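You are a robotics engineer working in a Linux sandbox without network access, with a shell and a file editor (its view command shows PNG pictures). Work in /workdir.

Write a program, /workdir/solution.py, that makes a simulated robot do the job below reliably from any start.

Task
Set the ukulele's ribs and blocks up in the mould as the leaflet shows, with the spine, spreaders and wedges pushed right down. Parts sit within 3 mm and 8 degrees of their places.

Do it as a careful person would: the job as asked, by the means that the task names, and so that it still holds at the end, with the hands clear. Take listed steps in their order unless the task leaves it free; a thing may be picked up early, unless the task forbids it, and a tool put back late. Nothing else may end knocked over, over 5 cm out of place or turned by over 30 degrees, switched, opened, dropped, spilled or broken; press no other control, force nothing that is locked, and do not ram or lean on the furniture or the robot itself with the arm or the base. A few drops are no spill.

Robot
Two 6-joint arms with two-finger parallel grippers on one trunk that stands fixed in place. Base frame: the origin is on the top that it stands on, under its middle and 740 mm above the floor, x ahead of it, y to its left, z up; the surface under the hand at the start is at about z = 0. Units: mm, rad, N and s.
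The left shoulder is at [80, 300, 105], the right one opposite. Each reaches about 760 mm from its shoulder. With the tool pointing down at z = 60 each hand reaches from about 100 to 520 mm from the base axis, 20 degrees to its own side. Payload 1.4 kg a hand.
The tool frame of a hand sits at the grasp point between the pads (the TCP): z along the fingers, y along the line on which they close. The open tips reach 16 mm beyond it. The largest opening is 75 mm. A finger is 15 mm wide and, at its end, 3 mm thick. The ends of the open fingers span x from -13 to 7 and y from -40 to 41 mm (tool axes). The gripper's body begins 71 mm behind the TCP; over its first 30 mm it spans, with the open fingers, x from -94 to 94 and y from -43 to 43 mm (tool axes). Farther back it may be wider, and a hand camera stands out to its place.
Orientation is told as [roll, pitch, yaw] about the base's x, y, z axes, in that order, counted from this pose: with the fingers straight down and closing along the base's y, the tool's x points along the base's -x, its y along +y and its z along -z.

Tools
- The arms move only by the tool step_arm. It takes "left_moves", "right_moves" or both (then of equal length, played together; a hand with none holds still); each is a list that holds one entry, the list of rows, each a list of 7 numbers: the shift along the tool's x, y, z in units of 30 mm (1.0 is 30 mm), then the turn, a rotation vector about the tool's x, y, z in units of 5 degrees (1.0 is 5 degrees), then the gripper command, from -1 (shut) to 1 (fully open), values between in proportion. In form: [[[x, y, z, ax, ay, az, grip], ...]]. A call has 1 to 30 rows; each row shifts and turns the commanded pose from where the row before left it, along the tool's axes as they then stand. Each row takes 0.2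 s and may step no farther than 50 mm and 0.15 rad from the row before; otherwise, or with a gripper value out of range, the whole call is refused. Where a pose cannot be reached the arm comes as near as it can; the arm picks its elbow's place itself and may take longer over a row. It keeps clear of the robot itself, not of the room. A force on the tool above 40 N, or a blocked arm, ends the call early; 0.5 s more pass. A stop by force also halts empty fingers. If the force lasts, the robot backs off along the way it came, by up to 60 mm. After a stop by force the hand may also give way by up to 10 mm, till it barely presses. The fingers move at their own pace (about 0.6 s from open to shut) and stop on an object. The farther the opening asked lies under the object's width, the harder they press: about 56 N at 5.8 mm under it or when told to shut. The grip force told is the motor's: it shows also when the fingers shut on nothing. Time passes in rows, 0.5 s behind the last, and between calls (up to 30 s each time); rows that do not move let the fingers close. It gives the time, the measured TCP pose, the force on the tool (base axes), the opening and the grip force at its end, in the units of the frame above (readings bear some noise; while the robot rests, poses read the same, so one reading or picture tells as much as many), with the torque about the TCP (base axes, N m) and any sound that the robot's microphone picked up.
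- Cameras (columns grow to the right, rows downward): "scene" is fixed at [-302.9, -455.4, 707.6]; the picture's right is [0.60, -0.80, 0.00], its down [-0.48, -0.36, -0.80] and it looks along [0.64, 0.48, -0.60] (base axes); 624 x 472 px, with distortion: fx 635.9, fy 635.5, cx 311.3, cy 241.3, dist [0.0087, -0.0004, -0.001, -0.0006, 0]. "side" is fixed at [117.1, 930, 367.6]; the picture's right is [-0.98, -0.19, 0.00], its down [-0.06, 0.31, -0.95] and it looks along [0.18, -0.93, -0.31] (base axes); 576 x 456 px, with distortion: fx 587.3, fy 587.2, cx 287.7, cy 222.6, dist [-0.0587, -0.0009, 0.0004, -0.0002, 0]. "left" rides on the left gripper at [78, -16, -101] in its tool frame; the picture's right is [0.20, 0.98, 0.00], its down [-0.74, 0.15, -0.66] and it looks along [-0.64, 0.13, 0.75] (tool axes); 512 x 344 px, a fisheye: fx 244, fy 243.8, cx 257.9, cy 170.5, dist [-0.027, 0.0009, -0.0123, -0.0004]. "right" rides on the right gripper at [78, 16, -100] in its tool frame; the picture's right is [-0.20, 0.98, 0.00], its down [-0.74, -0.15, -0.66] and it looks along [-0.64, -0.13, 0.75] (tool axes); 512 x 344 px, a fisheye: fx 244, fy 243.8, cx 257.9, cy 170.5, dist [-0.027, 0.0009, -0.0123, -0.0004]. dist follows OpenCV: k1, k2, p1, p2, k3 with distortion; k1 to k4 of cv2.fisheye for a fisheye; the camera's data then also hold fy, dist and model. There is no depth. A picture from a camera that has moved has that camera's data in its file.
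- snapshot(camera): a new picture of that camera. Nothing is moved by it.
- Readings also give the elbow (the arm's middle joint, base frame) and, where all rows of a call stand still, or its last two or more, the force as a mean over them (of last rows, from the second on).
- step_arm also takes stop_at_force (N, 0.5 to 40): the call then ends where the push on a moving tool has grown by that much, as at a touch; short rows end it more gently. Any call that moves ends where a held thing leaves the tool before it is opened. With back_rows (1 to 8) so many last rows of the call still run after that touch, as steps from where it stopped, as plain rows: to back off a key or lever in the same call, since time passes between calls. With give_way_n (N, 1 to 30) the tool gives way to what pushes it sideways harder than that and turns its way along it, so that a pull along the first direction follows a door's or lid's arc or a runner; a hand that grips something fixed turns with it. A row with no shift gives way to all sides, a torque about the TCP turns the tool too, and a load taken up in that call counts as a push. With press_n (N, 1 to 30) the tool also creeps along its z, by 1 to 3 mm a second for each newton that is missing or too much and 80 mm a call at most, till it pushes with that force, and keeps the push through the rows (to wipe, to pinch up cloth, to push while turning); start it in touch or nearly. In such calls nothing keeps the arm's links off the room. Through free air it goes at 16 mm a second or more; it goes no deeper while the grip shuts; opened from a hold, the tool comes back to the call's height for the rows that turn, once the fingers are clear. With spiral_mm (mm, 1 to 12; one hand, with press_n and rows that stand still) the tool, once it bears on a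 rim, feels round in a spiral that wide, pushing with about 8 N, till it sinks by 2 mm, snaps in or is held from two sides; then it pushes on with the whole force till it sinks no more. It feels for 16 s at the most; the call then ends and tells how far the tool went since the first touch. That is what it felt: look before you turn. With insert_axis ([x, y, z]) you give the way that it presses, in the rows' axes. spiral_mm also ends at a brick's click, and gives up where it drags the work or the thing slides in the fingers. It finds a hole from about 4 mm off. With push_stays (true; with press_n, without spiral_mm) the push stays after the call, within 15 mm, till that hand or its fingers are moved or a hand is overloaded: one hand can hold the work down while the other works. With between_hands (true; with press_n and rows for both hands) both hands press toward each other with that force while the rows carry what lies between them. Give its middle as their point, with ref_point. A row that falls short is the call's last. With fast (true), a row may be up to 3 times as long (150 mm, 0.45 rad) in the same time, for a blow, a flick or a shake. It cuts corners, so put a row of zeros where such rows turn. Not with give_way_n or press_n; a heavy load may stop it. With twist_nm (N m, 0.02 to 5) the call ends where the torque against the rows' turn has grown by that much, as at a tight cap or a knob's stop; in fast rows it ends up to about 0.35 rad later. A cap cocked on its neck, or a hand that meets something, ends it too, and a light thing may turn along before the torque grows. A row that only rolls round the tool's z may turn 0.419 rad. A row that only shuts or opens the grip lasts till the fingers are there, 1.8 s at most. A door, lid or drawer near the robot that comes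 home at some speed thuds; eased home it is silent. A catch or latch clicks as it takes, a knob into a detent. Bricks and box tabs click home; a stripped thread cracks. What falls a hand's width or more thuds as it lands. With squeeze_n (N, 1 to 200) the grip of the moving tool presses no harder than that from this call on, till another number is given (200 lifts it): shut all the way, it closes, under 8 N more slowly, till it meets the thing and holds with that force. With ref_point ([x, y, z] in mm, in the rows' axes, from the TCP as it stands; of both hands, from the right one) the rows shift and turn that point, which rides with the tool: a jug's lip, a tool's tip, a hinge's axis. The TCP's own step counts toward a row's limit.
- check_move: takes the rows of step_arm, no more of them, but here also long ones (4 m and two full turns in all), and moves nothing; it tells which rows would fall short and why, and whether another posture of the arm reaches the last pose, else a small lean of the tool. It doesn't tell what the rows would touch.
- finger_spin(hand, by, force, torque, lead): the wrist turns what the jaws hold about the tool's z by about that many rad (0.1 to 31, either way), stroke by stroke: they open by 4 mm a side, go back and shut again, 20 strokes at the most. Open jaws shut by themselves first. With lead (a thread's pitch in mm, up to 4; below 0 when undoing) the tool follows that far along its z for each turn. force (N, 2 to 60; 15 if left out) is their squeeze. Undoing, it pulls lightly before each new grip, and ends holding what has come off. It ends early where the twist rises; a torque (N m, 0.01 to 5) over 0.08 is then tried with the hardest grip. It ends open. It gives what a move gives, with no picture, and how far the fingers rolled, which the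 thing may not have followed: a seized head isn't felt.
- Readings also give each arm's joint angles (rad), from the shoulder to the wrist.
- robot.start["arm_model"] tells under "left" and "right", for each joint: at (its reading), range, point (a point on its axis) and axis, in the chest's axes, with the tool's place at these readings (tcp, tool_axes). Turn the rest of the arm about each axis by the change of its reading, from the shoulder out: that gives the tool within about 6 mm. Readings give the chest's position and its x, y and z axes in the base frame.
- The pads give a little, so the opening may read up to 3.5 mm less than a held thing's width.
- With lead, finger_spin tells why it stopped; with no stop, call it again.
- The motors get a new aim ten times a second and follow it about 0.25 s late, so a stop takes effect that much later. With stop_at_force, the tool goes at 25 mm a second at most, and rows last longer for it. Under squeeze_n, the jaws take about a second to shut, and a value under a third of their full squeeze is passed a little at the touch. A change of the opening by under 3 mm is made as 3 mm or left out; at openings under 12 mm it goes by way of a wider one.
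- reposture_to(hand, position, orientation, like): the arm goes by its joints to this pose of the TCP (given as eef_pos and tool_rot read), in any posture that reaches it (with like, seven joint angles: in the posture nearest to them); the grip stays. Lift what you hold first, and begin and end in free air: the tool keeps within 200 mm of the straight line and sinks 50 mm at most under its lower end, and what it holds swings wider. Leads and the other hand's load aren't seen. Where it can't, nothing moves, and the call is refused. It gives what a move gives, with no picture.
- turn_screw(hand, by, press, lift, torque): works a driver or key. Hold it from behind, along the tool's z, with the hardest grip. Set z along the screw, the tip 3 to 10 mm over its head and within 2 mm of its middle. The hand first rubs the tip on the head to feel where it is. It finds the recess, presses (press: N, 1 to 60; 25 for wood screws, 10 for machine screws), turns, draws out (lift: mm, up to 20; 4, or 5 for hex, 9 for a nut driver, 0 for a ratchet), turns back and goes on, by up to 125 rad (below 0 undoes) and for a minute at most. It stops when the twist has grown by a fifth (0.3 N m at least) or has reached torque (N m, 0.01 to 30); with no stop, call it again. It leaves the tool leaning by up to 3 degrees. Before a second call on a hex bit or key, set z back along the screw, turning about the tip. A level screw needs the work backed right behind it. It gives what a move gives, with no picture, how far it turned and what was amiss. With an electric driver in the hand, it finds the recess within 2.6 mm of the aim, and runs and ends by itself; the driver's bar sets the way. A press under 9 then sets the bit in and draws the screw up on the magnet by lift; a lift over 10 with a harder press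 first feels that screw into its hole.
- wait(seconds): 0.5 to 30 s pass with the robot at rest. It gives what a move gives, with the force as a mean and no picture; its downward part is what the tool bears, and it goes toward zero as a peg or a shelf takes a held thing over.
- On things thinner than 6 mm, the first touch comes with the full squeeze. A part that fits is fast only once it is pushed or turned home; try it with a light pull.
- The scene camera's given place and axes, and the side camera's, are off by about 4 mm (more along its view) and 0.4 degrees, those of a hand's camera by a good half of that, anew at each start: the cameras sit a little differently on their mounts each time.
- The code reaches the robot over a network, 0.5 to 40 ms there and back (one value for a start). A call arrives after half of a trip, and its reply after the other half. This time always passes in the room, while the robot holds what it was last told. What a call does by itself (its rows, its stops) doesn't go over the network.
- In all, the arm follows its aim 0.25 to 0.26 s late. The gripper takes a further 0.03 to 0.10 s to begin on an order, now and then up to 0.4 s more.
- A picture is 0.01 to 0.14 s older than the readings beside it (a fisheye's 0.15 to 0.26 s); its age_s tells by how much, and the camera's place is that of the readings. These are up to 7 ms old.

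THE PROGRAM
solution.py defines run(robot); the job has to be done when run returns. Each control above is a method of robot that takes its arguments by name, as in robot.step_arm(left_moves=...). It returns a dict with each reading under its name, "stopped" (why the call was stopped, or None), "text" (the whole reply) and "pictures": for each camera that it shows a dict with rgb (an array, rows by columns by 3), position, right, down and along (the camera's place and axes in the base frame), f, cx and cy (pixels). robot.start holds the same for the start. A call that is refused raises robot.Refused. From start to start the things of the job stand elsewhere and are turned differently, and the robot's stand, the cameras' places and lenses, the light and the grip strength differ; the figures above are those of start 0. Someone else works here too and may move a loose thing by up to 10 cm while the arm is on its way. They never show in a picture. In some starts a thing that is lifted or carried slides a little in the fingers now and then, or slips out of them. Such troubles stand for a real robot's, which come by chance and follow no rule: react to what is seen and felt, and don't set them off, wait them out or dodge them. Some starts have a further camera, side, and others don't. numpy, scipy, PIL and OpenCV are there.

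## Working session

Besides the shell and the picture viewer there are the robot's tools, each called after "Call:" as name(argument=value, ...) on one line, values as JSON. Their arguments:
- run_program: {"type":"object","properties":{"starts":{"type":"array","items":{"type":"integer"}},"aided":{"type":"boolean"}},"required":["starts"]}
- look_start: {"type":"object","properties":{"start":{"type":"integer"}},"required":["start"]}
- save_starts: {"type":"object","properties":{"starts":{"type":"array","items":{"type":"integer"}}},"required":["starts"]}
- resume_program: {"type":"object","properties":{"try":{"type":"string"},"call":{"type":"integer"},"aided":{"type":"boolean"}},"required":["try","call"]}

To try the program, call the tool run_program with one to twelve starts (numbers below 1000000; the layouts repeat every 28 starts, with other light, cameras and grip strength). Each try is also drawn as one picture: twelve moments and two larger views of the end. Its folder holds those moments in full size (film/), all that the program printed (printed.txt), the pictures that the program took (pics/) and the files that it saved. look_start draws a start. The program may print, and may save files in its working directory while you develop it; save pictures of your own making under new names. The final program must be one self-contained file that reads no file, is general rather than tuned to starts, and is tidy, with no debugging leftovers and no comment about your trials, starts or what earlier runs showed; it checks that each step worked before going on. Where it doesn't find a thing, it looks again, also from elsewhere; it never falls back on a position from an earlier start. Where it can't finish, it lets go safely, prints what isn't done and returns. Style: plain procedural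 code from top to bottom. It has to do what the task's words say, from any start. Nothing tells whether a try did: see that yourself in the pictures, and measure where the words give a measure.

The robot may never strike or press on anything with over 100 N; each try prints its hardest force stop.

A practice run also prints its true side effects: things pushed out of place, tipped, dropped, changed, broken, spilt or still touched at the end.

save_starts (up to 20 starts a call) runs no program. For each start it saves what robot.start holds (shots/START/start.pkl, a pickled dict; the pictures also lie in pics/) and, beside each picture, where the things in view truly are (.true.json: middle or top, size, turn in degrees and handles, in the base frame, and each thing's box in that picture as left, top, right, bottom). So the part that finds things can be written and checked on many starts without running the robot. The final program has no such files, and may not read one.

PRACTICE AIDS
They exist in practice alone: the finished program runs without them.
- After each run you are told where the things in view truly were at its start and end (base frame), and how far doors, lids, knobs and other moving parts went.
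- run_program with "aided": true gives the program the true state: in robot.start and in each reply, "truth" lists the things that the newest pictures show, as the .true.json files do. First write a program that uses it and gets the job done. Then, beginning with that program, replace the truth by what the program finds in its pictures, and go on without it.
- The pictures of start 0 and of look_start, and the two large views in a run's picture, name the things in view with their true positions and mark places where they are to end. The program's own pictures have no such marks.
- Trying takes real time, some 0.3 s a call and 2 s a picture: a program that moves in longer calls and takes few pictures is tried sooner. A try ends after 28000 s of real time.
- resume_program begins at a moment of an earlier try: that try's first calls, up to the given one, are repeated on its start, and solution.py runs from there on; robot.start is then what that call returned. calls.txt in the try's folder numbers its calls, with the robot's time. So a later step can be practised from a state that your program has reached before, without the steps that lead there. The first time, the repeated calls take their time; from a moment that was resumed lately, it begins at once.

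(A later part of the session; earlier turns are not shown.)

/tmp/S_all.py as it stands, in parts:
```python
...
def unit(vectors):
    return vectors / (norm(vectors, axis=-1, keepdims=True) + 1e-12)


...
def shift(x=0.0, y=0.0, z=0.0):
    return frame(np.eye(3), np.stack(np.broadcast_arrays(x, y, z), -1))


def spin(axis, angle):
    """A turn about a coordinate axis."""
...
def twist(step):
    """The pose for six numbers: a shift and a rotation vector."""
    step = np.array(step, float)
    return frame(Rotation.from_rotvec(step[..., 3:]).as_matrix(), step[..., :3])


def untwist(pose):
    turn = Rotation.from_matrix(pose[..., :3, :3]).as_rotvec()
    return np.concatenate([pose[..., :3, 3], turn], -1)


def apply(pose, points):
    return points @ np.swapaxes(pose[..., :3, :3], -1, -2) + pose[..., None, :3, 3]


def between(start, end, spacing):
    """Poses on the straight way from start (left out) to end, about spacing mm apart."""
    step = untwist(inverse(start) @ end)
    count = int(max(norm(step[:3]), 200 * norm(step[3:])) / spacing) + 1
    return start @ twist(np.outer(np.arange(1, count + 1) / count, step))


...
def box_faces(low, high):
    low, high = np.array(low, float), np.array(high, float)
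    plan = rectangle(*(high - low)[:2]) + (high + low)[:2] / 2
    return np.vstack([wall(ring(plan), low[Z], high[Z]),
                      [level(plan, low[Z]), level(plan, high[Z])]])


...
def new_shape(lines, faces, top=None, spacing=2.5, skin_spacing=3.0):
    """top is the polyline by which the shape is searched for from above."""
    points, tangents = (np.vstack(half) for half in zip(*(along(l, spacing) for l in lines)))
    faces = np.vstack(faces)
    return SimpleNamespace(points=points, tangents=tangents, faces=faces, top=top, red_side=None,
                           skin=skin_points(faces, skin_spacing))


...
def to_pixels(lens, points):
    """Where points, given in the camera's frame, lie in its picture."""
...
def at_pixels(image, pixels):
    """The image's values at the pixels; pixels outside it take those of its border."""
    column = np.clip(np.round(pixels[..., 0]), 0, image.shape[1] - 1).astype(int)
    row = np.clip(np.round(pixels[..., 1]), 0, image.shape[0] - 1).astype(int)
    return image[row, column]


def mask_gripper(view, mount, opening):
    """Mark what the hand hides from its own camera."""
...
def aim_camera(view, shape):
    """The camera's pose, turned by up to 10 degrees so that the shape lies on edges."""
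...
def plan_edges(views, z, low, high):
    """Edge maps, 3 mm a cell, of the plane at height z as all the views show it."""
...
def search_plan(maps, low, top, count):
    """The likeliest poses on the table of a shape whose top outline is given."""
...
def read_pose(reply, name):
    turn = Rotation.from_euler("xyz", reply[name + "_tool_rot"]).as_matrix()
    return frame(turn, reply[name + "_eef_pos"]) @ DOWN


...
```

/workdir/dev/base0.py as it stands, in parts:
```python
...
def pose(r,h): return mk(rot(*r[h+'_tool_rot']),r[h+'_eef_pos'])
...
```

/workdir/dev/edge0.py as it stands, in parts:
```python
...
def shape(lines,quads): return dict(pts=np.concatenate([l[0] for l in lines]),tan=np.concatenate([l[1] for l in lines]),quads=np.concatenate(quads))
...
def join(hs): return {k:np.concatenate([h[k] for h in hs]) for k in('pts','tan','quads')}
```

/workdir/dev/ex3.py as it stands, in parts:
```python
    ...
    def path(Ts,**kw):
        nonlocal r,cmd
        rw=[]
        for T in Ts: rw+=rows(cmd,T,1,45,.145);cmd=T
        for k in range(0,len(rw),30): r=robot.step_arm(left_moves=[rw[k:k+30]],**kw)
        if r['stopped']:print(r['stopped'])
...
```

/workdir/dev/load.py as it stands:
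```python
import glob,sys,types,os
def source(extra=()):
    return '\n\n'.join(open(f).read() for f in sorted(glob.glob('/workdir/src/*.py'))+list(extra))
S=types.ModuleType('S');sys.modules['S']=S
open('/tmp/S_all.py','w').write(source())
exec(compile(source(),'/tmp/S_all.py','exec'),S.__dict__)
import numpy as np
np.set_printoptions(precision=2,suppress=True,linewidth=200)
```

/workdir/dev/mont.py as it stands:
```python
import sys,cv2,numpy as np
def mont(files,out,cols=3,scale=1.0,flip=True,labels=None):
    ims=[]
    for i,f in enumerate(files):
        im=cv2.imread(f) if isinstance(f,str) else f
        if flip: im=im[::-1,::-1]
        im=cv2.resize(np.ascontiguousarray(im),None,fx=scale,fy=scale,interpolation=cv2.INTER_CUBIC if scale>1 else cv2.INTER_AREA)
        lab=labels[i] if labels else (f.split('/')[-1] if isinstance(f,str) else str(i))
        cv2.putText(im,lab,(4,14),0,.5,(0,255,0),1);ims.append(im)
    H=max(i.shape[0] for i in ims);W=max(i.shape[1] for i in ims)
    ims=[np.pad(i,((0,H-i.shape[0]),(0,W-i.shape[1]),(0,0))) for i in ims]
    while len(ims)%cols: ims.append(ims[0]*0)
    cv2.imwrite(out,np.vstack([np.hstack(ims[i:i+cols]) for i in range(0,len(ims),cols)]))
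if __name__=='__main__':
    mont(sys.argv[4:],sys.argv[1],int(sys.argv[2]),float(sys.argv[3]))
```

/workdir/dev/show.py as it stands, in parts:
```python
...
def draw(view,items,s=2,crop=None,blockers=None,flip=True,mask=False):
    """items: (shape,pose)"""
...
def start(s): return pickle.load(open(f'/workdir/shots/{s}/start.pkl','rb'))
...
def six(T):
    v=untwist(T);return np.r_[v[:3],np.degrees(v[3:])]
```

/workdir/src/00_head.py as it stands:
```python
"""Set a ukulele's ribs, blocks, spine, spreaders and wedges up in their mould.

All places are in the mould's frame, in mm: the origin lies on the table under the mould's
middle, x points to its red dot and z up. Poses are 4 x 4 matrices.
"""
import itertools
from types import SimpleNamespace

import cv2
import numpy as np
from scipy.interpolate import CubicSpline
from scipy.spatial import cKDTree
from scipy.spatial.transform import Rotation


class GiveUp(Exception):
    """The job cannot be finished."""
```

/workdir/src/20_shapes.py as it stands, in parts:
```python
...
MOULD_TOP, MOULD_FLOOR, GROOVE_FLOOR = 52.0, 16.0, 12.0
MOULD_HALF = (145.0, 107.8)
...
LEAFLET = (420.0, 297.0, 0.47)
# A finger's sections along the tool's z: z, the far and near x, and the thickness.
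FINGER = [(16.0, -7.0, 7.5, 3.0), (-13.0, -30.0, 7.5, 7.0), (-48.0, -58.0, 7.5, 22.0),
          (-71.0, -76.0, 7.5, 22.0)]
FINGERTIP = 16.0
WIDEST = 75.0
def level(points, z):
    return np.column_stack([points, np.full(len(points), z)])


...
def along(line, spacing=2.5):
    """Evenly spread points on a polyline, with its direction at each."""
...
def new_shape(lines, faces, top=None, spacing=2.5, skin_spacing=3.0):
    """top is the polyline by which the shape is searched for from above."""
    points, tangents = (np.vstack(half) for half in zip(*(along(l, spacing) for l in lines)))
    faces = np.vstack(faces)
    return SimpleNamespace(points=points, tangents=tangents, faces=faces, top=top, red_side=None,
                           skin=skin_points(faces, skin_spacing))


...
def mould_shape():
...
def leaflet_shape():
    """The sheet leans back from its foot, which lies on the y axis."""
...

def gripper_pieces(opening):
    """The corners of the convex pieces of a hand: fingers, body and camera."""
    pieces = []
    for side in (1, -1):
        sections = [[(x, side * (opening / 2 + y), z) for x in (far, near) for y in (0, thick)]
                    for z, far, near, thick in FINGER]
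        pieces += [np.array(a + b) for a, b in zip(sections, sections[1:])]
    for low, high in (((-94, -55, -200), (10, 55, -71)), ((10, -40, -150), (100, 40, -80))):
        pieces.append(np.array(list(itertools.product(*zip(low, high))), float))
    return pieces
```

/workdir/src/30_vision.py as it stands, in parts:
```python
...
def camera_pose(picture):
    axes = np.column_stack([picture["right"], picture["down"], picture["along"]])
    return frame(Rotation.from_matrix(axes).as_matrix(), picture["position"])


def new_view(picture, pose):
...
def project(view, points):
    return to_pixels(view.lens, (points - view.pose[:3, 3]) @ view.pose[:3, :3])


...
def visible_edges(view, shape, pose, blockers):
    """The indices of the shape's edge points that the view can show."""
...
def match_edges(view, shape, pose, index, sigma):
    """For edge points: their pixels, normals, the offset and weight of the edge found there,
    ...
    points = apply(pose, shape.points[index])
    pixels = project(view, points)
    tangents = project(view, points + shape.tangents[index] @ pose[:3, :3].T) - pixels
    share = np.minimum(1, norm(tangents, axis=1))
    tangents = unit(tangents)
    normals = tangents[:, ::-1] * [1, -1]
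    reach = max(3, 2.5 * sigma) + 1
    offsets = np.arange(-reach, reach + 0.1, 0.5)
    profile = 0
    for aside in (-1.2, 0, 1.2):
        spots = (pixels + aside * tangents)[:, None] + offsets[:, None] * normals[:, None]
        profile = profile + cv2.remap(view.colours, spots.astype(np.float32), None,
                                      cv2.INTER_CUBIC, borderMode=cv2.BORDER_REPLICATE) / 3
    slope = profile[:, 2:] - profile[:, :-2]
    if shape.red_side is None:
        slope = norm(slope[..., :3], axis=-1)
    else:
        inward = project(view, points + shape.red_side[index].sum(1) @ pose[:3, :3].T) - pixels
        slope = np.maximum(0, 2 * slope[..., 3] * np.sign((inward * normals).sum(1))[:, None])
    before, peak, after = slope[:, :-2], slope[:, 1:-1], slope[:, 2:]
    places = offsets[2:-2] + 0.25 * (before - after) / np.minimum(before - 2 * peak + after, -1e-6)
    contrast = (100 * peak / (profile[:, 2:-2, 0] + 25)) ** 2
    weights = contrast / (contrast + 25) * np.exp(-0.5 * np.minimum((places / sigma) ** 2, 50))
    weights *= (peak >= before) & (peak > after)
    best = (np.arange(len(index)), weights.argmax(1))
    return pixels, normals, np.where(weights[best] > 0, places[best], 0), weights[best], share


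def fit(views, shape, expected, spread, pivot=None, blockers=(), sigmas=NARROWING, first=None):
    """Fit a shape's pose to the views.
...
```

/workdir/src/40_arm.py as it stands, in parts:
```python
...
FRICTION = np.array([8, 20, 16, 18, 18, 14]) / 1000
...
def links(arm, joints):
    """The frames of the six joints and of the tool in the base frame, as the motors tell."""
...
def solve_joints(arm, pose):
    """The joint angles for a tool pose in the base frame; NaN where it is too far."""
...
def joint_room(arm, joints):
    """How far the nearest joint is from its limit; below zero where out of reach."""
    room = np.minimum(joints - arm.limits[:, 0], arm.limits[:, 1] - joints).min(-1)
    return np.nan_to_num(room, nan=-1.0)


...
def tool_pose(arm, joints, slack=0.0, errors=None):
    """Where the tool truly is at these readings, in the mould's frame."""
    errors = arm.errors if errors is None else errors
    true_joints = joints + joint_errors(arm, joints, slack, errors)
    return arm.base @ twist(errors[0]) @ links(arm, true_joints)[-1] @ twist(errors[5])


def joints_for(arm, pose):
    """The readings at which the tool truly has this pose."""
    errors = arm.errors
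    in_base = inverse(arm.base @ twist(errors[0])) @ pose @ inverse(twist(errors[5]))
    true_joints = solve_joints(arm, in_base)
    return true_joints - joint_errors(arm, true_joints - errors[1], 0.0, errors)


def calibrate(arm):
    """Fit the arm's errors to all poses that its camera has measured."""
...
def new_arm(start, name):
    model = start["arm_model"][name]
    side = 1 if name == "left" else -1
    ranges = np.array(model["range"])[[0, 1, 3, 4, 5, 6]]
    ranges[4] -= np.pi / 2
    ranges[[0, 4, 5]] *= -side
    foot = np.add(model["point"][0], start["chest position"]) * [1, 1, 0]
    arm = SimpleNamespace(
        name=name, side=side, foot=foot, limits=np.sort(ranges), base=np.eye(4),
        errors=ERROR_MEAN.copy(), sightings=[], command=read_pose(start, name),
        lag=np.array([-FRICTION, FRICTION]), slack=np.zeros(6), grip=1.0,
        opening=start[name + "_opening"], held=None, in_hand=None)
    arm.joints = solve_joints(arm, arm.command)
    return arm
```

```bash
cd /workdir; python3 - <<'E'
import re
p='src/30_vision.py';s=open(p).read()
old=s[s.index("    profile = 0\n    for aside in"):s.index("    best = (np.arange(len(index))")]
new='''    spots = pixels[:, None] + offsets[:, None] * normals[:, None]
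    left, middle, right = (
        cv2.remap(view.colours, (spots + aside * tangents[:, None]).astype(np.float32), None,
                  cv2.INTER_CUBIC, borderMode=cv2.BORDER_REPLICATE) for aside in (-1.2, 0, 1.2))
    profile = (left + middle + right) / 3
    slope, lengthwise = profile[:, 2:] - profile[:, :-2], (right - left)[:, 2:-2] / 2.4
    if shape.red_side is None:
        slope, lengthwise = norm(slope[..., :3], axis=-1), norm(lengthwise[..., :3], axis=-1)
    else:
        inward = project(view, points + shape.red_side[index].sum(1) @ pose[:3, :3].T) - pixels
        slope = np.maximum(0, 2 * slope[..., 3] * np.sign((inward * normals).sum(1))[:, None])
        lengthwise = 2 * lengthwise[..., 3]
    before, peak, after = slope[:, :-2], slope[:, 1:-1], slope[:, 2:]
    places = offsets[2:-2] + 0.25 * (before - after) / np.minimum(before - 2 * peak + after, -1e-6)
    faint = 0.04 * (np.abs(profile[:, 2:-2, 0]) + 25)
    weights = peak ** 2 / (peak ** 2 + faint ** 2 + 12 * lengthwise ** 2)
    weights *= np.exp(-0.5 * np.minimum((places / sigma) ** 2, 50))
    weights *= (peak >= before) & (peak > after)
'''
open(p,'w').write(s.replace(old,new))
E
cat > dev/bundle.py <<'E'
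from show import *
import S
def rebuilt(build,P,k,base):
    for d in(.02,-.02,.004):
        h=build({**P,k:P[k]+d})
        if len(h.points)==len(base.points):return (h.points-base.points)/d
    raise Exception(k)
def bundle(items,P,free,sigmas,lam=.3,verbose=True):
    """items: dicts with views, build(P)->shape, key, pose, expected, spread, pivot, blockers"""
    P=dict(P)
    for sg in sigmas:
        H=np.eye(len(free))*lam;g=np.zeros(len(free));se=sw=0;cache={};keep=[]
        for it in items:
            if it['key'] not in cache:
                h=it['build'](P);cache[it['key']]=h,np.array([rebuilt(it['build'],P,k,h) for k in free])
            h,D=cache[it['key']];pv=it.get('pivot',it['expected']);sp=np.array(it['spread'],float);loc=inverse(pv)@it['expected']
            u=untwist(inverse(pv)@it['pose']@inverse(loc))/np.where(sp,sp,np.inf)
            A=np.eye(6);a=-u;B=np.zeros((6,len(free)));T=it['pose']
            for v in it['views']:
                i=visible_edges(v,h,T,it.get('blockers',()))
                if len(i)==0:continue
                px,n,off,w,sh=match_edges(v,h,T,i,sg);Xw=apply(T,h.points[i])
                G=((project(v,Xw+.1*np.eye(3)[:,None])-px)*n).sum(-1).T/.1
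                bs=G@pv[:3,:3];J=np.hstack([bs,np.cross(apply(inverse(pv),Xw),bs)])*sp
                K=np.einsum('kij,ij->ik',D[:,i],G@T[:3,:3]);w=w*sh*3
                A+=J.T@(J*w[:,None]);a=a+J.T@(w*off);B+=J.T@(K*w[:,None]);H+=K.T@(K*w[:,None]);g+=K.T@(w*off);se+=w@off**2;sw+=w.sum()
            A=np.linalg.inv(A);H-=B.T@A@B;g-=B.T@A@a;keep.append((A,B,a,u,pv,sp,loc))
        d=np.linalg.solve(H,g)
        for k,x in zip(free,d):P[k]+=x
        for it,(A,B,a,u,pv,sp,loc) in zip(items,keep):it['pose']=pv@twist((u+A@(a-B@d))*sp)@loc
        if verbose:print(sg,round(np.sqrt(se/sw),3),int(sw/3),round(np.abs(d).max(),2),free[np.abs(d).argmax()],flush=True)
    return P,np.sqrt(np.diag(np.linalg.inv(H)))
E
cat > /tmp/a.py <<'E'
import sys,time;sys.path.insert(0,'/workdir/dev')
from bundle import *
def fingers(P,o):
    F=[(P['z0'],P['f0'],P['n0'],P['t0']),(P['z1'],P['f1'],P['n0'],P['t1']),(-42,P['f2'],P['n0'],P['t2'])]
    L=[]
    for s in(1,-1):
        a=[(n,s*(o/2+t),z) for z,f,n,t in F];b=[(f,s*o/2,z) for z,f,n,t in F];c=(F[0][2],s*o/2,F[0][0])
        L+=[a[:2],a[1:],[c,a[0]]]+([b[:2],b[1:],[b[0],c]] if o>40 else [])
    return new_shape(L,[box_faces((0,0,900),(1,1,901))],spacing=1.5)
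P=dict(z0=16,f0=-7,n0=7.5,t0=2,z1=-13,f1=-30,t1=7,f2=-53,t2=20);items=[]
def add(p,r,h):
    o=r[h+'_opening'];v=new_view(p,inverse(read_pose(r,h))@camera_pose(p))
    f=fit([v],fingers(P,o),np.eye(4),(2.5,2.5,2.5,.005,.005,.005),v.pose,sigmas=(8,6,4,3,2,2))
    items.append(dict(views=[v],build=lambda P,o=o:fingers(P,o),key=round(o),pose=f.pose,expected=np.eye(4),pivot=v.pose,spread=(2,2,2,.004,.004,.004),h=h,o=o))
for s in range(28):
    d=start(s)
    for h in('left','right'):add(d['pictures'][h],d,h)
log=pickle.load(open('/workdir/runs/006_start5/log.pkl','rb'))
for l in log[13:21]:add(l[3]['pictures'][l[1]],l[2],l[1])
P,sd=bundle(items,P,list(P),(3,2,2,1.5,1.5,1,1,1,.8,.8));print({k:round(v,2) for k,v in P.items()},sd)
E=np.array([six(it['pose']) for it in items]);print(E[:56:2].mean(0),E[1:56:2].mean(0),E[:56].std(0));print(E[10:12]);print(E[56:],[it['o'] for it in items[56:]])
mont([draw(it['views'][0],[(fingers(P,it['o']),it['pose'])],3,(120,90,400,240)) for it in items[:3]+items[-5:]],'v/a.png',2,1,False)
E
python3 /tmp/a.py
```

```text
3 0.826 9782 8.16 f2
2 0.436 9383 0.54 f0
2 0.413 9340 0.18 t2
1.5 0.373 9196 0.34 z1
1.5 0.367 9253 0.2 z1
1 0.334 8932 0.24 z1
1 0.334 9006 0.05 z1
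1 0.333 9003 0.02 z1
0.8 0.318 8740 0.03 f0
0.8 0.318 8733 0.01 f2
{'z0': np.float64(15.72), 'f0': np.float64(-4.89), 'n0': np.float64(9.29), 't0': np.float64(0.79), 'z1': np.float64(-14.67), 'f1': np.float64(-27.41), 't1': np.float64(6.2), 'f2': np.float64(-44.58), 't2': np.float64(17.41)} [0.25 0.26 0.25 0.04 0.27 0.26 0.04 0.3  0.11]
[-0.4  -0.35 -1.26 -0.1  -0.16  0.41] [-0.85  0.16  0.58  0.34 -0.14 -0.34] [1.94 1.56 2.62 0.27 0.12 0.39]
[[ 1.39 -1.7  -1.19 -0.06 -0.19  0.41]
 [-0.47 -0.01  3.26  0.21 -0.13 -0.22]]
[[ 1.24 -1.51 -1.17 -0.19 -0.2   0.25]
 [-0.35 -0.19  2.92  0.27 -0.3  -0.33]
 [ 2.22 -1.73 -2.45 -0.26 -0.36  0.16]
 [ 0.28  0.05  2.07  0.3  -0.36  0.  ]
 [ 3.87 -2.39 -3.27  0.12  0.06 -0.04]
 [ 2.74  0.95 -0.2  -0.13 -0.    0.05]
 [ 1.11 -1.72 -0.32  0.16 -0.03 -0.02]
 [ 0.81  0.45  1.73 -0.11 -0.11  0.03]] [75.0, 75.0, 49.0, 49.0, 19.0, 19.0, 0.0, 0.0]
```

View /workdir/v/a.png

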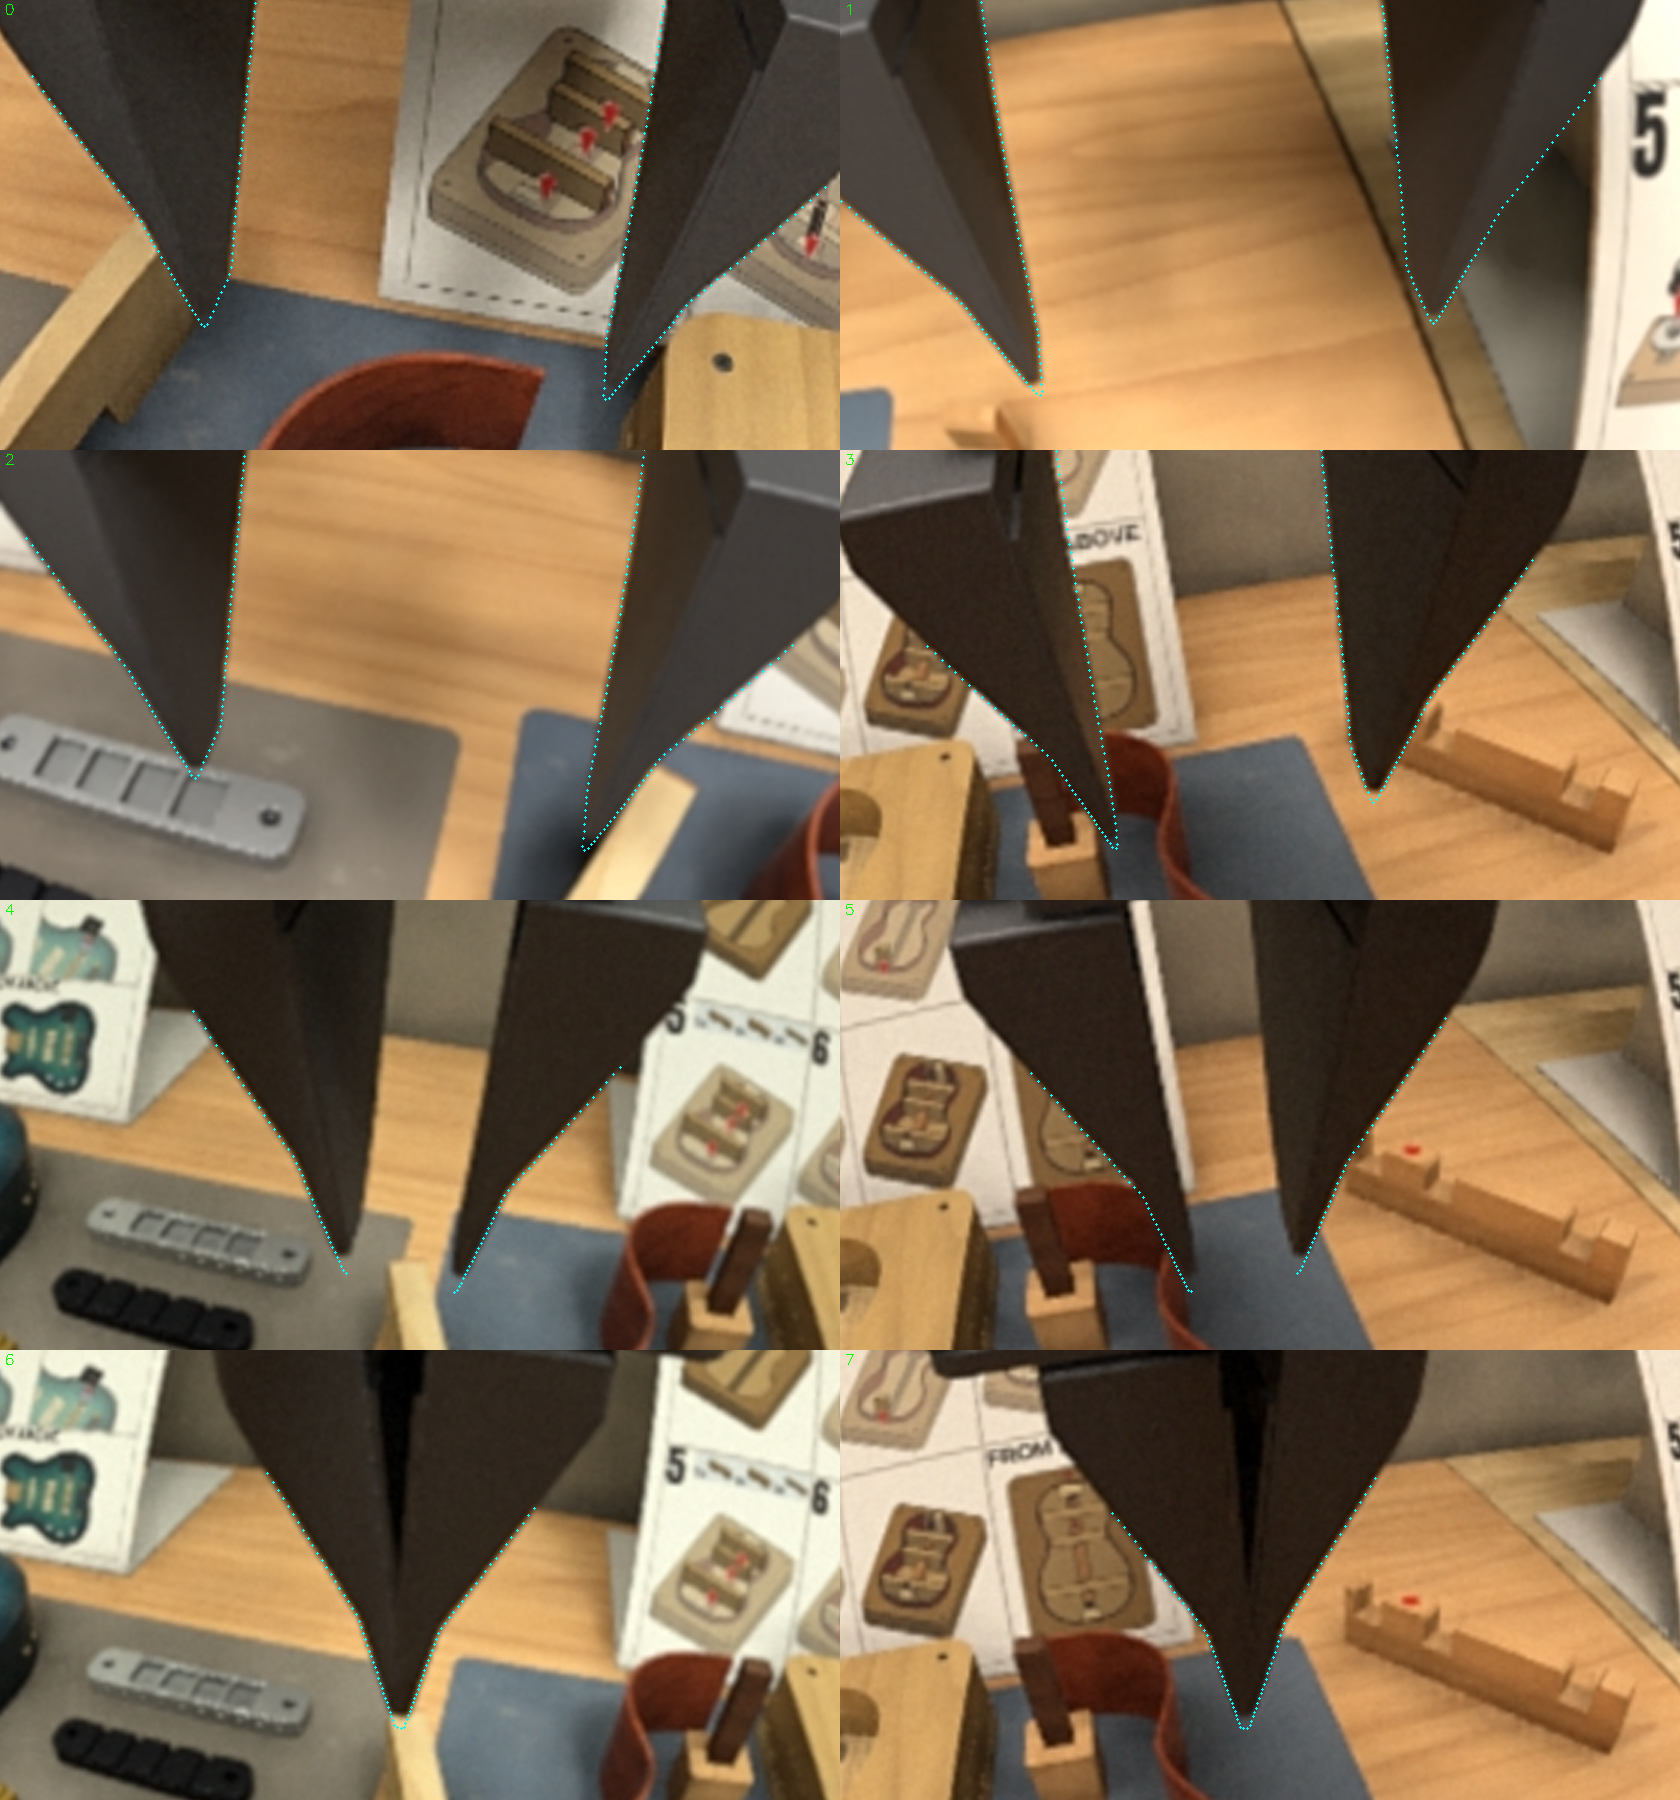

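```bash
cd /workdir; df -h /workdir | tail -1; python3 - <<'E'
p='src/20_shapes.py';s=open(p).read()
a=s.index("FINGER = [");b=s.index("FINGERTIP")
s=s[:a]+'''FINGER = [(15.7, -4.9, 9.3, 0.8), (-14.7, -27.4, 9.3, 6.2), (-42.0, -44.6, 9.3, 17.4),
          (-71.0, -76.0, 16.0, 25.0)]
'''+s[b:]
a=s.index("def gripper_pieces")
s=s[:a]+'''def fingers_shape(opening):
    """The outline of the open fingers as their own camera sees it."""
    lines = []
    for side in (1, -1):
        backs = [(near, side * (opening / 2 + thick), z) for z, _, near, thick in FINGER[:3]]
        pads = [(far, side * opening / 2, z) for z, far, _, _ in FINGER[:3]]
        lines += [backs, pads, [pads[0], backs[0]]]
    return new_shape(lines, [box_faces((-94, -43, -101), (0, 43, -71))], spacing=1.5)


def gripper_pieces(opening):
    """The corners of the convex pieces of a hand: fingers, body and camera."""
    pieces = []
    for side in (1, -1):
        sections = [[(x, side * (opening / 2 + y), z) for x in (far, near)
                     for y in (0, max(thick, 3))] for z, far, near, thick in FINGER]
        pieces += [np.array(a + b) for a, b in zip(sections, sections[1:])]
    for low, high in (((-98, -58, -200), (15, 58, -68)), ((15, -45, -150), (102, 45, -74))):
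        pieces.append(np.array(list(itertools.product(*zip(low, high))), float))
    return pieces
'''
open(p,'w').write(s)
p='src/00_head.py';s=open(p).read()
s=s.replace("import cKDTree","import ConvexHull, cKDTree").replace('''class GiveUp(Exception):
    """The job cannot be finished."""''','''class Setback(Exception):
    """A step did not work; the text says how."""''').replace("import itertools","import functools\nimport itertools")
open(p,'w').write(s)
p='src/40_arm.py';s=open(p).read()
s=s.replace("opening=start[name + \"_opening\"], held=None, in_hand=None)","opening=start[name + \"_opening\"], held=None, in_hand=None, parked=False)")
s=s.replace("    arm.joints = solve_joints(arm, arm.command)\n","    arm.joints = solve_joints(arm, arm.command)\n    arm.mount = inverse(arm.command) @ camera_pose(start[\"pictures\"][name])\n")
open(p,'w').write(s)
E
cd src
cat > 50_motion.py <<'E'
# ---------------------------------------------------------------------------------------------
# Moving without touching anything
# ---------------------------------------------------------------------------------------------

PARKED = np.array([1.1, -0.55, 2.05, 1.25, 0.0, 0.0])
TRAVEL_MARGIN = 14.0
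FAR = 40.0
WORK_AREA_SIDE = 490.0


def where_is(arm):
    return tool_pose(arm, arm.joints, arm.slack)


def other_arm(job, arm):
    return job.arms[job.arms[0] is arm]


def grip_value(opening):
    return float(np.clip(2 * opening / WIDEST - 1, -1, 1))


def send(job, arm, commands, **options):
    """Command these joint angles, one a row, and take in the readings."""
    rows = []
    for joints in commands:
        for pose in between(arm.command, links(arm, joints)[-1], 28.0):
            step = untwist(inverse(arm.command) @ pose)
            rows.append([*(step[:3] / 30).tolist(), *(np.degrees(step[3:]) / 5).tolist(), arm.grip])
            arm.command = pose
    for first in range(0, len(rows), 30):
        try:
            job.reply = job.robot.step_arm(**{arm.name + "_moves": [rows[first:first + 30]]},
                                           **options)
        except job.robot.Refused as refusal:
            raise Setback(f"the robot refused a move: {refusal}") from None
        if job.reply["stopped"]:
            arm.command = read_pose(job.reply, arm.name)
            break
    arm.joints = solve_joints(arm, read_pose(job.reply, arm.name))
    arm.opening = job.reply[arm.name + "_opening"]
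    if not job.reply["stopped"]:
        arm.slack = np.tanh(3 * (commands[-1] - arm.joints) / FRICTION)


def against_friction(arm, path):
    """The commands that make the joints, which trail them, follow a path of readings."""
    resting = arm.joints
    command = resting + np.clip(solve_joints(arm, arm.command) - resting, *arm.lag)
    commands = []
    for joints in path:
        moving = np.abs(joints - resting) > 0.0015
        command = np.where(moving, joints + np.where(joints > resting, *arm.lag[::-1]), command)
        resting = np.where(moving, joints, resting)
        commands.append(np.clip(command, *arm.limits.T))
    return commands


def follow(job, arm, path):
    """Move through free air along a path of readings, and learn how the joints trail."""
    if joint_room(arm, np.array(path)).min() < 0:
        raise Setback("a pose is out of reach")
    before, commands = arm.joints, against_friction(arm, path)
    send(job, arm, commands)
    check_move_ended(job, arm)
    lag = np.clip(commands[-1] - arm.joints, -2 * FRICTION, 2 * FRICTION)
    for joint in np.flatnonzero(np.abs(arm.joints - before) > 0.004):
        way = int(commands[-1][joint] > path[-1][joint])
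        arm.lag[way, joint] += 0.3 * (lag[joint] - arm.lag[way, joint])
    arm.lag = np.clip(arm.lag, [-1.8 * FRICTION, 0.3 * FRICTION], [-0.3 * FRICTION, 1.8 * FRICTION])


def check_move_ended(job, arm):
    if job.reply["stopped"]:
        raise Setback(job.reply["stopped"])


def glide(job, arm, goal, spacing=8.0):
    """Move the tool straight to a pose."""
    follow(job, arm, joints_for(arm, between(where_is(arm), goal, spacing)))


def tube(line, radius):
    centres = along(line, 15.0)[0]
    ways = unit(np.array([w for w in itertools.product((-1, 0, 1), repeat=3) if any(w)], float))
    return (centres[:, None] + radius * ways).reshape(-1, 3)


def obstacles(job, arm, ignored=()):
    """Points on all that the hand must not touch, from the lowest to the highest."""
    other = other_arm(job, arm)
    bones = [joint[:3, 3] for joint in links(other, other.joints if other.parked else
                                             PARKED * [other.side, 1, 1, 1, 1, 1])]
    robot = [tube([(0, 0, 0), (0, 0, 80)], 55), tube([(0, 0, 80), (0, 0, 400)], 28),
             tube([arm.foot, arm.foot + (0, 0, 110)], 48), tube(bones[:5], 55),
             tube(bones[4:], 90)]
    points = [apply(arm.base @ twist(arm.errors[0]), np.vstack(robot)), job.surroundings]
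    points += [apply(thing.pose, thing.shape.skin) for thing in job.things
               if thing.pose is not None and thing is not arm.held
               and not any(thing is other for other in ignored)]
    points = np.vstack(points).astype(np.float32)
    return points[points[:, Z].argsort()]


@functools.lru_cache(None)
def hand_hulls(opening):
    return [(corners, np.unique(ConvexHull(corners).equations.round(4), axis=0))
            for corners in gripper_pieces(opening)]


def clearance(points, pose, opening, load=None, enough=FAR):
    """The distance, up to enough, from the hand at this pose to the points and the table.

    load is a shape in the hand, with its pose there.
    """
    hulls = hand_hulls(round(opening))
    corners = np.vstack([piece for piece, _ in hulls])
    if load is not None:
        shape, in_hand = load
        corners = np.vstack([corners, apply(in_hand, shape.points[::4])])
    placed = apply(pose, corners)
    low, high = placed.min(0) - enough, placed.max(0) + enough
    points = points[slice(*np.searchsorted(points[:, Z], [low[Z], high[Z]]))]
    points = points[((points[:, :2] > low[:2]) & (points[:, :2] < high[:2])).all(1)]
    points = apply(inverse(pose), points)
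    least = min(enough, placed[:, Z].min())
    for piece, planes in hulls if len(points) else ():
        near = points[((points > piece.min(0) - least) & (points < piece.max(0) + least)).all(1)]
        least = (near @ planes[:, :3].T + planes[:, 3]).max(1).min(initial=least)
    if load is not None and len(points) and least > 0:
        distances = shape.tree.query(apply(inverse(in_hand), points), distance_upper_bound=least)
        least = distances[0].min(initial=least)
    return least


def joint_line(arm, start, end, spacing):
    """Readings from start (left out) to end, so that the hand goes about spacing mm a step."""
    probes = links(arm, np.linspace(start, end, 6))[-1]
    steps = untwist(inverse(probes[:-1]) @ probes[1:])
    length = np.maximum(norm(steps[:, :3], axis=1), 200 * norm(steps[:, 3:], axis=1)).max() * 5
    return np.linspace(start, end, int(length / spacing) + 2)[1:]


def detours(start, goal):
    """Lists of readings to pass on the way, the most direct first."""
    yield []
    rise, draw_in = np.array([0, -1, 0, 0, 0, 0]), np.array([0, -1.3, 1, 0, 0, 0])
    for up in (0.1, 0.2, 0.35):
        yield [(start + goal) / 2 + up * rise]
        yield [start + up * rise, goal + up * rise]
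    chance = np.random.default_rng(0)
    for count in range(150):
        vias = [start, goal] if count % 2 else [start + chance.random() * (goal - start)]
        yield [via + 0.4 * chance.random() * rise + 0.5 * chance.random() * draw_in
               + chance.normal(0, 0.1, 6) for via in vias]


def find_way(job, arm, goal, points):
    load = None if arm.held is None else (arm.held.shape, arm.in_hand)
    opening = arm.opening if arm.held else (arm.grip + 1) * WIDEST / 2

    def room(pose, enough):
        return clearance(points, pose, opening, load, enough)

    ends = tool_pose(arm, np.array([arm.joints, goal]))
    end_rooms = np.array([room(pose, TRAVEL_MARGIN) for pose in ends]) - 1
    for vias in detours(arm.joints, goal):
        stops = [arm.joints, *vias, goal]
        if vias and joint_room(arm, np.array(vias)).min() < 0.04:
            continue
        poses = tool_pose(arm, np.vstack([joint_line(arm, a, b, 9.0)
                                          for a, b in zip(stops, stops[1:])]))
        from_ends = norm(poses[:, None, :3, 3] - ends[:, :3, 3], axis=-1)
        needed = np.minimum((end_rooms + 0.1 * from_ends).min(1), TRAVEL_MARGIN)
        order = np.random.default_rng(0).permutation(len(poses))
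        if all(room(poses[k], TRAVEL_MARGIN) >= needed[k] for k in order):
            return stops
    return None


def travel(job, arm, goal):
    """Go to the goal readings round all that is known to be in the way."""
    stops = find_way(job, arm, goal, obstacles(job, arm))
    if stops is None:
        raise Setback("there is no free way for the hand")
    arm.parked = False
    path = np.vstack([joint_line(arm, a, b, 24.0) for a, b in zip(stops, stops[1:])])
    first, last = (arm.joints + path[0]) / 2, path[-2:].mean(0)
    follow(job, arm, [first, *path[:-1], last, goal])


def park(job, arm):
    if not arm.parked:
        travel(job, arm, PARKED * [arm.side, 1, 1, 1, 1, 1])
        arm.parked = True


def take_turn(job, arm):
    """Make room for this arm."""
    park(job, other_arm(job, arm))
E
cat > 60_looking.py <<'E'
# ---------------------------------------------------------------------------------------------
# Looking with the hand cameras
# ---------------------------------------------------------------------------------------------

SAFE_HEIGHT = 120.0
WORK_AREA = np.array([[-380.0, -450.0], [300.0, 450.0]])
ARM_NOISE = np.array([0.8, 0.8, 0.8, 0.004, 0.004, 0.004])


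def blockers(job, ignored=None):
    return [apply(thing.pose, thing.shape.faces) for thing in job.things
            if thing.pose is not None and thing is not ignored]


def snapshot(job, camera):
    return job.robot.snapshot(camera=camera)["pictures"][camera]


def calibrate_mount(arm, pictures):
    """Find where the camera truly sits on the hand from its pictures of the open fingers."""
    views = [new_view(picture, arm.mount) for picture in pictures]
    found = fit(views, fingers_shape(arm.opening), np.eye(4), [2.5] * 3 + [0.002] * 3, arm.mount,
                sigmas=(9, 7, 5, *NARROWING))
    if found.quality > 0.3:
        arm.mount = inverse(found.pose) @ arm.mount
    arm.eye = views[0]
    mask_gripper(arm.eye, arm.mount, 0.0)


def look(job, arm):
    """Take a picture. Where it shows the mould, that fixes the camera and teaches the arm."""
    tool = where_is(arm)
    view = new_view(snapshot(job, arm.name), tool @ arm.mount)
    mask_gripper(view, arm.mount, arm.opening)
    if arm.held is not None:
        arm.held.pose = tool @ arm.in_hand
    shape, in_the_way = job.mould.shape, blockers(job, job.mould)
    known = len(arm.sightings)
    view.fixed = False
    for rough in (False, True) if known else (True,):
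        if rough and known < 6:
            view.pose = aim_camera(view, shape)
            spread, sigmas = [25] * 3 + [0.1] * 3, (7, 6, 5, 4, *NARROWING)
        else:
            looseness = 3 if rough or known < 6 else 1
            spread = looseness * np.array([2, 2, 2, 0.008, 0.008, 0.008])
            sigmas = (7, 5, 4, *NARROWING) if looseness > 1 else NARROWING
        seen_from = view.pose @ inverse(arm.mount)
        found = fit([view], shape, np.eye(4), spread, seen_from, in_the_way, sigmas)
        view.pose = tool @ arm.mount
        view.quality, view.count = found.quality, found.count
        if found.quality > 0.45 and found.count > (60 if known >= 6 else 200):
            tool = inverse(found.pose) @ seen_from
            view.pose, view.fixed = tool @ arm.mount, True
            weight = np.linalg.cholesky(inverse(found.covariance + np.diag(ARM_NOISE ** 2))).T
            arm.sightings.append((arm.joints, arm.slack, tool, weight))
            calibrate(arm)
            break
    view.tool = tool
    if arm.held is not None:
        arm.held.pose = tool @ arm.in_hand
    return view


def lookouts(arm):
    """Many postures with the hand well above the parts and looking down."""
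    chance = np.random.default_rng(1)
    joints = chance.uniform([-2.9, -0.9, 0.3, 0, -0.5, -2], [2.9, 1.3, 2.7, 0, 0.5, 2], (120000, 6))
    joints[:, 3] = np.pi - chance.uniform(-0.2, 0.8, len(joints)) - joints[:, 1] - joints[:, 2]
    joints = joints[joint_room(arm, joints) > 0.08]
    height = apply(links(arm, joints)[-1], np.array([[0, 0, FINGERTIP], [100, 0, -75]]))[..., Z]
    return joints[(height.min(1) > SAFE_HEIGHT + 15) & (height[:, 0] < 300)]


def view_worth(arm, cameras, points):
    """How well each camera pose shows each point, from 0 to 1."""
    rays = points - cameras[:, None, :3, 3]
    usable = cv2.erode(arm.eye.usable, np.ones((25, 25), np.uint8))
    shown = at_pixels(usable, to_pixels(arm.eye.lens, rays @ cameras[:, :3, :3]))
    distance = norm(rays, axis=-1)
    steep = np.clip((-rays[..., Z] / distance - 0.35) / 0.3, 0, 1)
    return shown * steep * np.minimum(1, 230 / distance) ** 1.5


def look_at(job, arm, points, weights=1.0, earlier=()):
    """Look at the points from where they show best, apart from the earlier views."""
    take_turn(job, arm)
    cameras = tool_pose(arm, arm.lookouts) @ arm.mount
    near = norm(cameras[:, None, :2, 3] - points[::4, :2], axis=-1).min(1) < 300
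    joints, cameras = arm.lookouts[near][:5000], cameras[near][:5000]
    worth = (view_worth(arm, cameras, points) * weights).sum(1)
    for view in earlier:
        worth *= 1 - 0.8 * np.exp(-(norm(cameras[:, :3, 3] - view.pose[:3, 3], axis=1) / 110) ** 2)
    worth /= 1 + 0.03 * np.abs(joints - arm.joints).sum(1)
    if arm.held is None:
        arm.grip = -1.0
    in_the_way = obstacles(job, arm)
    for k in np.argsort(-worth)[:400]:
        if worth[k] > 0 and clearance(in_the_way, cameras[k] @ inverse(arm.mount), 30) >= FAR:
            travel(job, arm, joints[k])
            return look(job, arm)
    return None


def find_mould(view):
    """The mould's pose in the base frame, as one view shows it, and how well it fits."""
    shape, (low, high) = mould_shape(), np.array([[100.0, -450.0], [600.0, 450.0]])
    best = SimpleNamespace(quality=0.0)
    for pose in search_plan(plan_edges([view], MOULD_TOP, low, high), low, shape.top, 5):
        for flip in (0, np.pi):
            found = fit([view], shape, pose @ spin(Z, flip), (20, 20, 10, 0.05, 0.05, 0.1))
            best = max(best, found, key=lambda result: result.quality)
    return best


def locate_mould(job):
    """Tie both arms' frames to the mould, from the fixed cameras or else from the hands."""
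    def views():
        for camera in ("scene", "side"):
            if camera in job.robot.start["pictures"]:
                yield snapshot(job, camera)
        for spot in itertools.product((260, 330), (0, 150, -150)):
            arm = job.arms[spot[Y] < 0]
            take_turn(job, arm)
            swing = np.arctan2(spot[Y] - arm.foot[Y], spot[X] - arm.foot[X])
            travel(job, arm, np.array([swing, -0.25, 1.6, 1.45, 0, 0]))
            yield snapshot(job, arm.name)

    best = SimpleNamespace(quality=0.0)
    for picture in views():
        found = find_mould(new_view(picture, camera_pose(picture)))
        best = max(best, found, key=lambda result: result.quality)
        if best.quality > 0.6:
            break
    if best.quality < 0.4:
        raise Setback("the mould was not found")
    mould = shift(*best.pose[:2, 3]) @ spin(Z, np.arctan2(best.pose[Y, X], best.pose[X, X]))
    for arm in job.arms:
        arm.base = inverse(mould)
    job.mould.pose = np.eye(4)
    job.leaflet.pose = shift(MOULD_HALF[X] + 15)
    ys, xs, zs = np.meshgrid([-WORK_AREA_SIDE, WORK_AREA_SIDE], range(60, 400, 10), range(0, 300, 10))
    job.surroundings = np.column_stack([xs.ravel(), ys.ravel(), zs.ravel()])


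def survey(job, count):
    """Look over the whole work area with both hands; count is the number of views for each."""
    xs, ys = np.meshgrid(*(np.arange(low + 60, high - 40, 45) for low, high in WORK_AREA.T))
    spots = level(np.column_stack([xs.ravel(), ys.ravel()]), 40)
    spots = spots[(np.abs(spots[:, :2]) > MOULD_HALF).any(1)
                  & ((spots[:, X] < MOULD_HALF[X] + 20) | (np.abs(spots[:, Y]) > LEAFLET[0] / 2))]
    need, views = np.ones(len(spots)), []
    for arm in sorted(job.arms, key=lambda arm: arm.parked):
        own = []
        while len(arm.sightings) < 4:
            if len(own) == 9:
                raise Setback(f"the {arm.name} hand's camera cannot make out the mould")
            own.append(look_at(job, arm, job.mould.shape.points[::20], earlier=own))
        feet = [apply(a.base, a.foot[None]) for a in (arm, other_arm(job, arm))]
        nearer = np.clip(0.5 + (norm(spots - feet[1], axis=1) - norm(spots - feet[0], axis=1)) / 200, 0, 1)
        for k in range(len(own) + count):
            if k == len(own):
                own.append(look_at(job, arm, spots, need * nearer, own))
            need *= 1 - 0.7 * view_worth(arm, own[k].pose[None], spots)[0]
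        views += own
    return views


def set_out(robot):
    """Raise and park both arms, and learn where the cameras and the mould are."""
    start = robot.start
    job = SimpleNamespace(robot=robot, reply=start, surroundings=np.zeros((0, 3)),
                          arms=[new_arm(start, name) for name in ("left", "right")])
    job.mould = SimpleNamespace(name="mould", shape=mould_shape(), pose=None)
    job.leaflet = SimpleNamespace(name="leaflet", shape=leaflet_shape(), pose=None)
    job.things = [job.mould, job.leaflet]
    for arm in job.arms:
        follow(job, arm, joint_line(arm, arm.joints, arm.joints - [0, 0.25, 0, 0, 0, 0], 20.0))
        follow(job, arm, joint_line(arm, arm.joints, np.append(arm.joints[0], PARKED[1:]), 24.0))
        calibrate_mount(arm, [start["pictures"][arm.name], snapshot(job, arm.name)])
        arm.lookouts = lookouts(arm)
        park(job, arm)
    locate_mould(job)
    return job
E
sed -i 's/^    return SimpleNamespace(points=points, tangents=tangents, faces=faces, top=top, red_side=None,$/    skin = skin_points(faces, skin_spacing)\n&/; s/^                           skin=skin_points(faces, skin_spacing))$/                           skin=skin, tree=cKDTree(skin))/' 20_shapes.py
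cd /workdir
cat > dev/tail.py <<'E'
# ---- development tail: logging and checkpoints (never part of the final program) ----
import pickle as _pk, time as _time, os as _os, sys as _sys, glob as _glob, traceback as _tb
np.set_printoptions(precision=2, suppress=True, linewidth=200)
_L = dict(views=[], moves=[], notes=[]); _N = [0]; _J = [None]
def _six(T):
    v = untwist(T); return np.r_[v[:3], np.degrees(v[3:])]
class _Robot:
    def __init__(s, r): s._r = r; s.start = r.start; s.Refused = r.Refused; s.truth = r.start.get('truth')
    def __getattr__(s, k):
        f = getattr(s._r, k)
        def g(**kw):
            out = f(**kw); _N[0] += 1
            if 'truth' in out: s.truth = out['truth']
            if out.get('stopped'): print(f'   [{_N[0]}] STOP', out['stopped'][:230])
            if 'sound' in out.get('text', '') or 'microphone' in out.get('text', ''): print(f'   [{_N[0]}] SOUND', [l for l in out['text'].split('\n') if 'sound' in l or 'microphone' in l])
            if 'out of reach' in out.get('text', '') or 'short' in out.get('text', '')[:300]: print(f'   [{_N[0]}] REACH', out['text'][:200].replace('\n', ' '))
            return out
        return g
def _state(job): return [(t.name, None if t.pose is None else t.pose.copy()) for t in job.things]
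_send = send
def send(job, arm, commands, **o):
    q0 = arm.joints; _J[0] = job
    _send(job, arm, commands, **o); r = job.reply; h = arm.name
    _L['moves'].append(dict(n=_N[0], arm=h, cmd=np.array(commands[-1]), q0=q0, q=arm.joints, F=r[h + '_wrist_force'], M=r[h + '_wrist_torque'], op=arm.opening, t=r['t'], stop=r['stopped'], tool=where_is(arm), rows=len(commands)))
_look = look
def look(job, arm):
    pred = where_is(arm); v = _look(job, arm)
    _L['views'].append(dict(n=_N[0], arm=arm.name, lens=v.lens, pose=v.pose, tool=v.tool, pred=pred, mount=arm.mount, opening=arm.opening, fixed=v.fixed, quality=v.quality, count=v.count, things=_state(job), held=arm.held and arm.held.name, in_hand=arm.in_hand, q=arm.joints, slack=arm.slack, truth=job.robot.truth, base=arm.base @ twist(arm.errors[0])))
    v.n = _N[0]
    if _VERBOSE: print(f'   [{_N[0]}] look {arm.name} q={v.quality:.2f} n={v.count:.0f} {"fixed" if v.fixed else "FREE"}', _six(inverse(pred) @ v.tool))
    return v
def _checkpoint(job, tag):
    r = job.robot; job.robot = None
    _pk.dump((job, _N[0]), open(f'ck_{_N[0]:04d}_{tag.replace(" ", "_")}.pkl', 'wb')); job.robot = r
    print(f'== checkpoint call {_N[0]} t={job.reply["t"]} {tag}')
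def _resume(robot):
    for f in sorted(_glob.glob(open('/workdir/dev/resume.txt').read().strip() + '/ck_*.pkl')):
        job, n = _pk.load(open(f, 'rb'))
        if abs(job.reply['t'] - robot.start['t']) < .05 or n == int(_os.environ.get('CK', -1)):
            job.robot = robot; _N[0] = 0; print('resumed', f); return job
    raise Exception('no checkpoint at t=%s' % robot.start['t'])
def _finish():
    _pk.dump(_L, open('log.pkl', 'wb'))
_VERBOSE = True
E
cat > dev/ex6.py <<'E'
def run(robot):
    robot=_Robot(robot);t=_time.process_time()
    try:
        job=set_out(robot);print('mould',_six(inverse(job.arms[0].base)),_time.process_time()-t)
        survey(job,5);_checkpoint(job,'surveyed');print(_time.process_time()-t)
        for a in job.arms:print(a.errors*[[1,1,1,1e3,1e3,1e3],[1e3]*6,[1e3]*6,[1e3]*6,[1e3]*6,[1,1,1,1e3,1e3,1e3]],a.lag*1e3)
    finally:_finish()
E
cat > dev/build.py <<'E'
import sys,glob
s='\n\n'.join(open(f).read() for f in sorted(glob.glob('/workdir/src/*.py'))+['/workdir/dev/'+a+'.py' for a in sys.argv[1:]])
compile(s,'solution.py','exec');open('/workdir/solution.py','w').write(s);print(len(s.split('\n')),'lines')
E
python3 dev/build.py tail ex6; python3 - <<'E'
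import sys;sys.path.insert(0,'/workdir/dev')
from show import *
import time
a=new_arm(start(0),'left')
for q in(PARKED,np.array([0,-0.25, 1.6, 1.45, 0, 0])):print([l[:3,3] for l in links(a,q)],links(a,q)[-1][:3,2])
t=time.time();print(len(lookouts(a)),time.time()-t)
E
```

```text
/dev/vda        252G  2.0G   80G   3% /
1127 lines
[array([ 60.1, 300.1,   0. ]), array([ 69.17, 317.92, 105.  ]), array([  6.58, 194.95, 330.07]), array([115.51, 408.96, 407.25]), array([128.32, 434.13, 338.85]), array([128.32, 434.13, 338.85]), array([138.66, 454.45, 168.34])] [ 0.17  0.34 -0.92]
[array([ 60.1, 300.1,   0. ]), array([ 80.1, 300.1, 105. ]), array([ 14.79, 300.1 , 360.79]), array([240.7 , 300.1 , 472.99]), array([265.49, 300.1 , 403.27]), array([265.49, 300.1 , 403.27]), array([279.74, 300.1 , 231.84])] [ 0.33  0.   -0.94]
11564 0.2041623592376709
```

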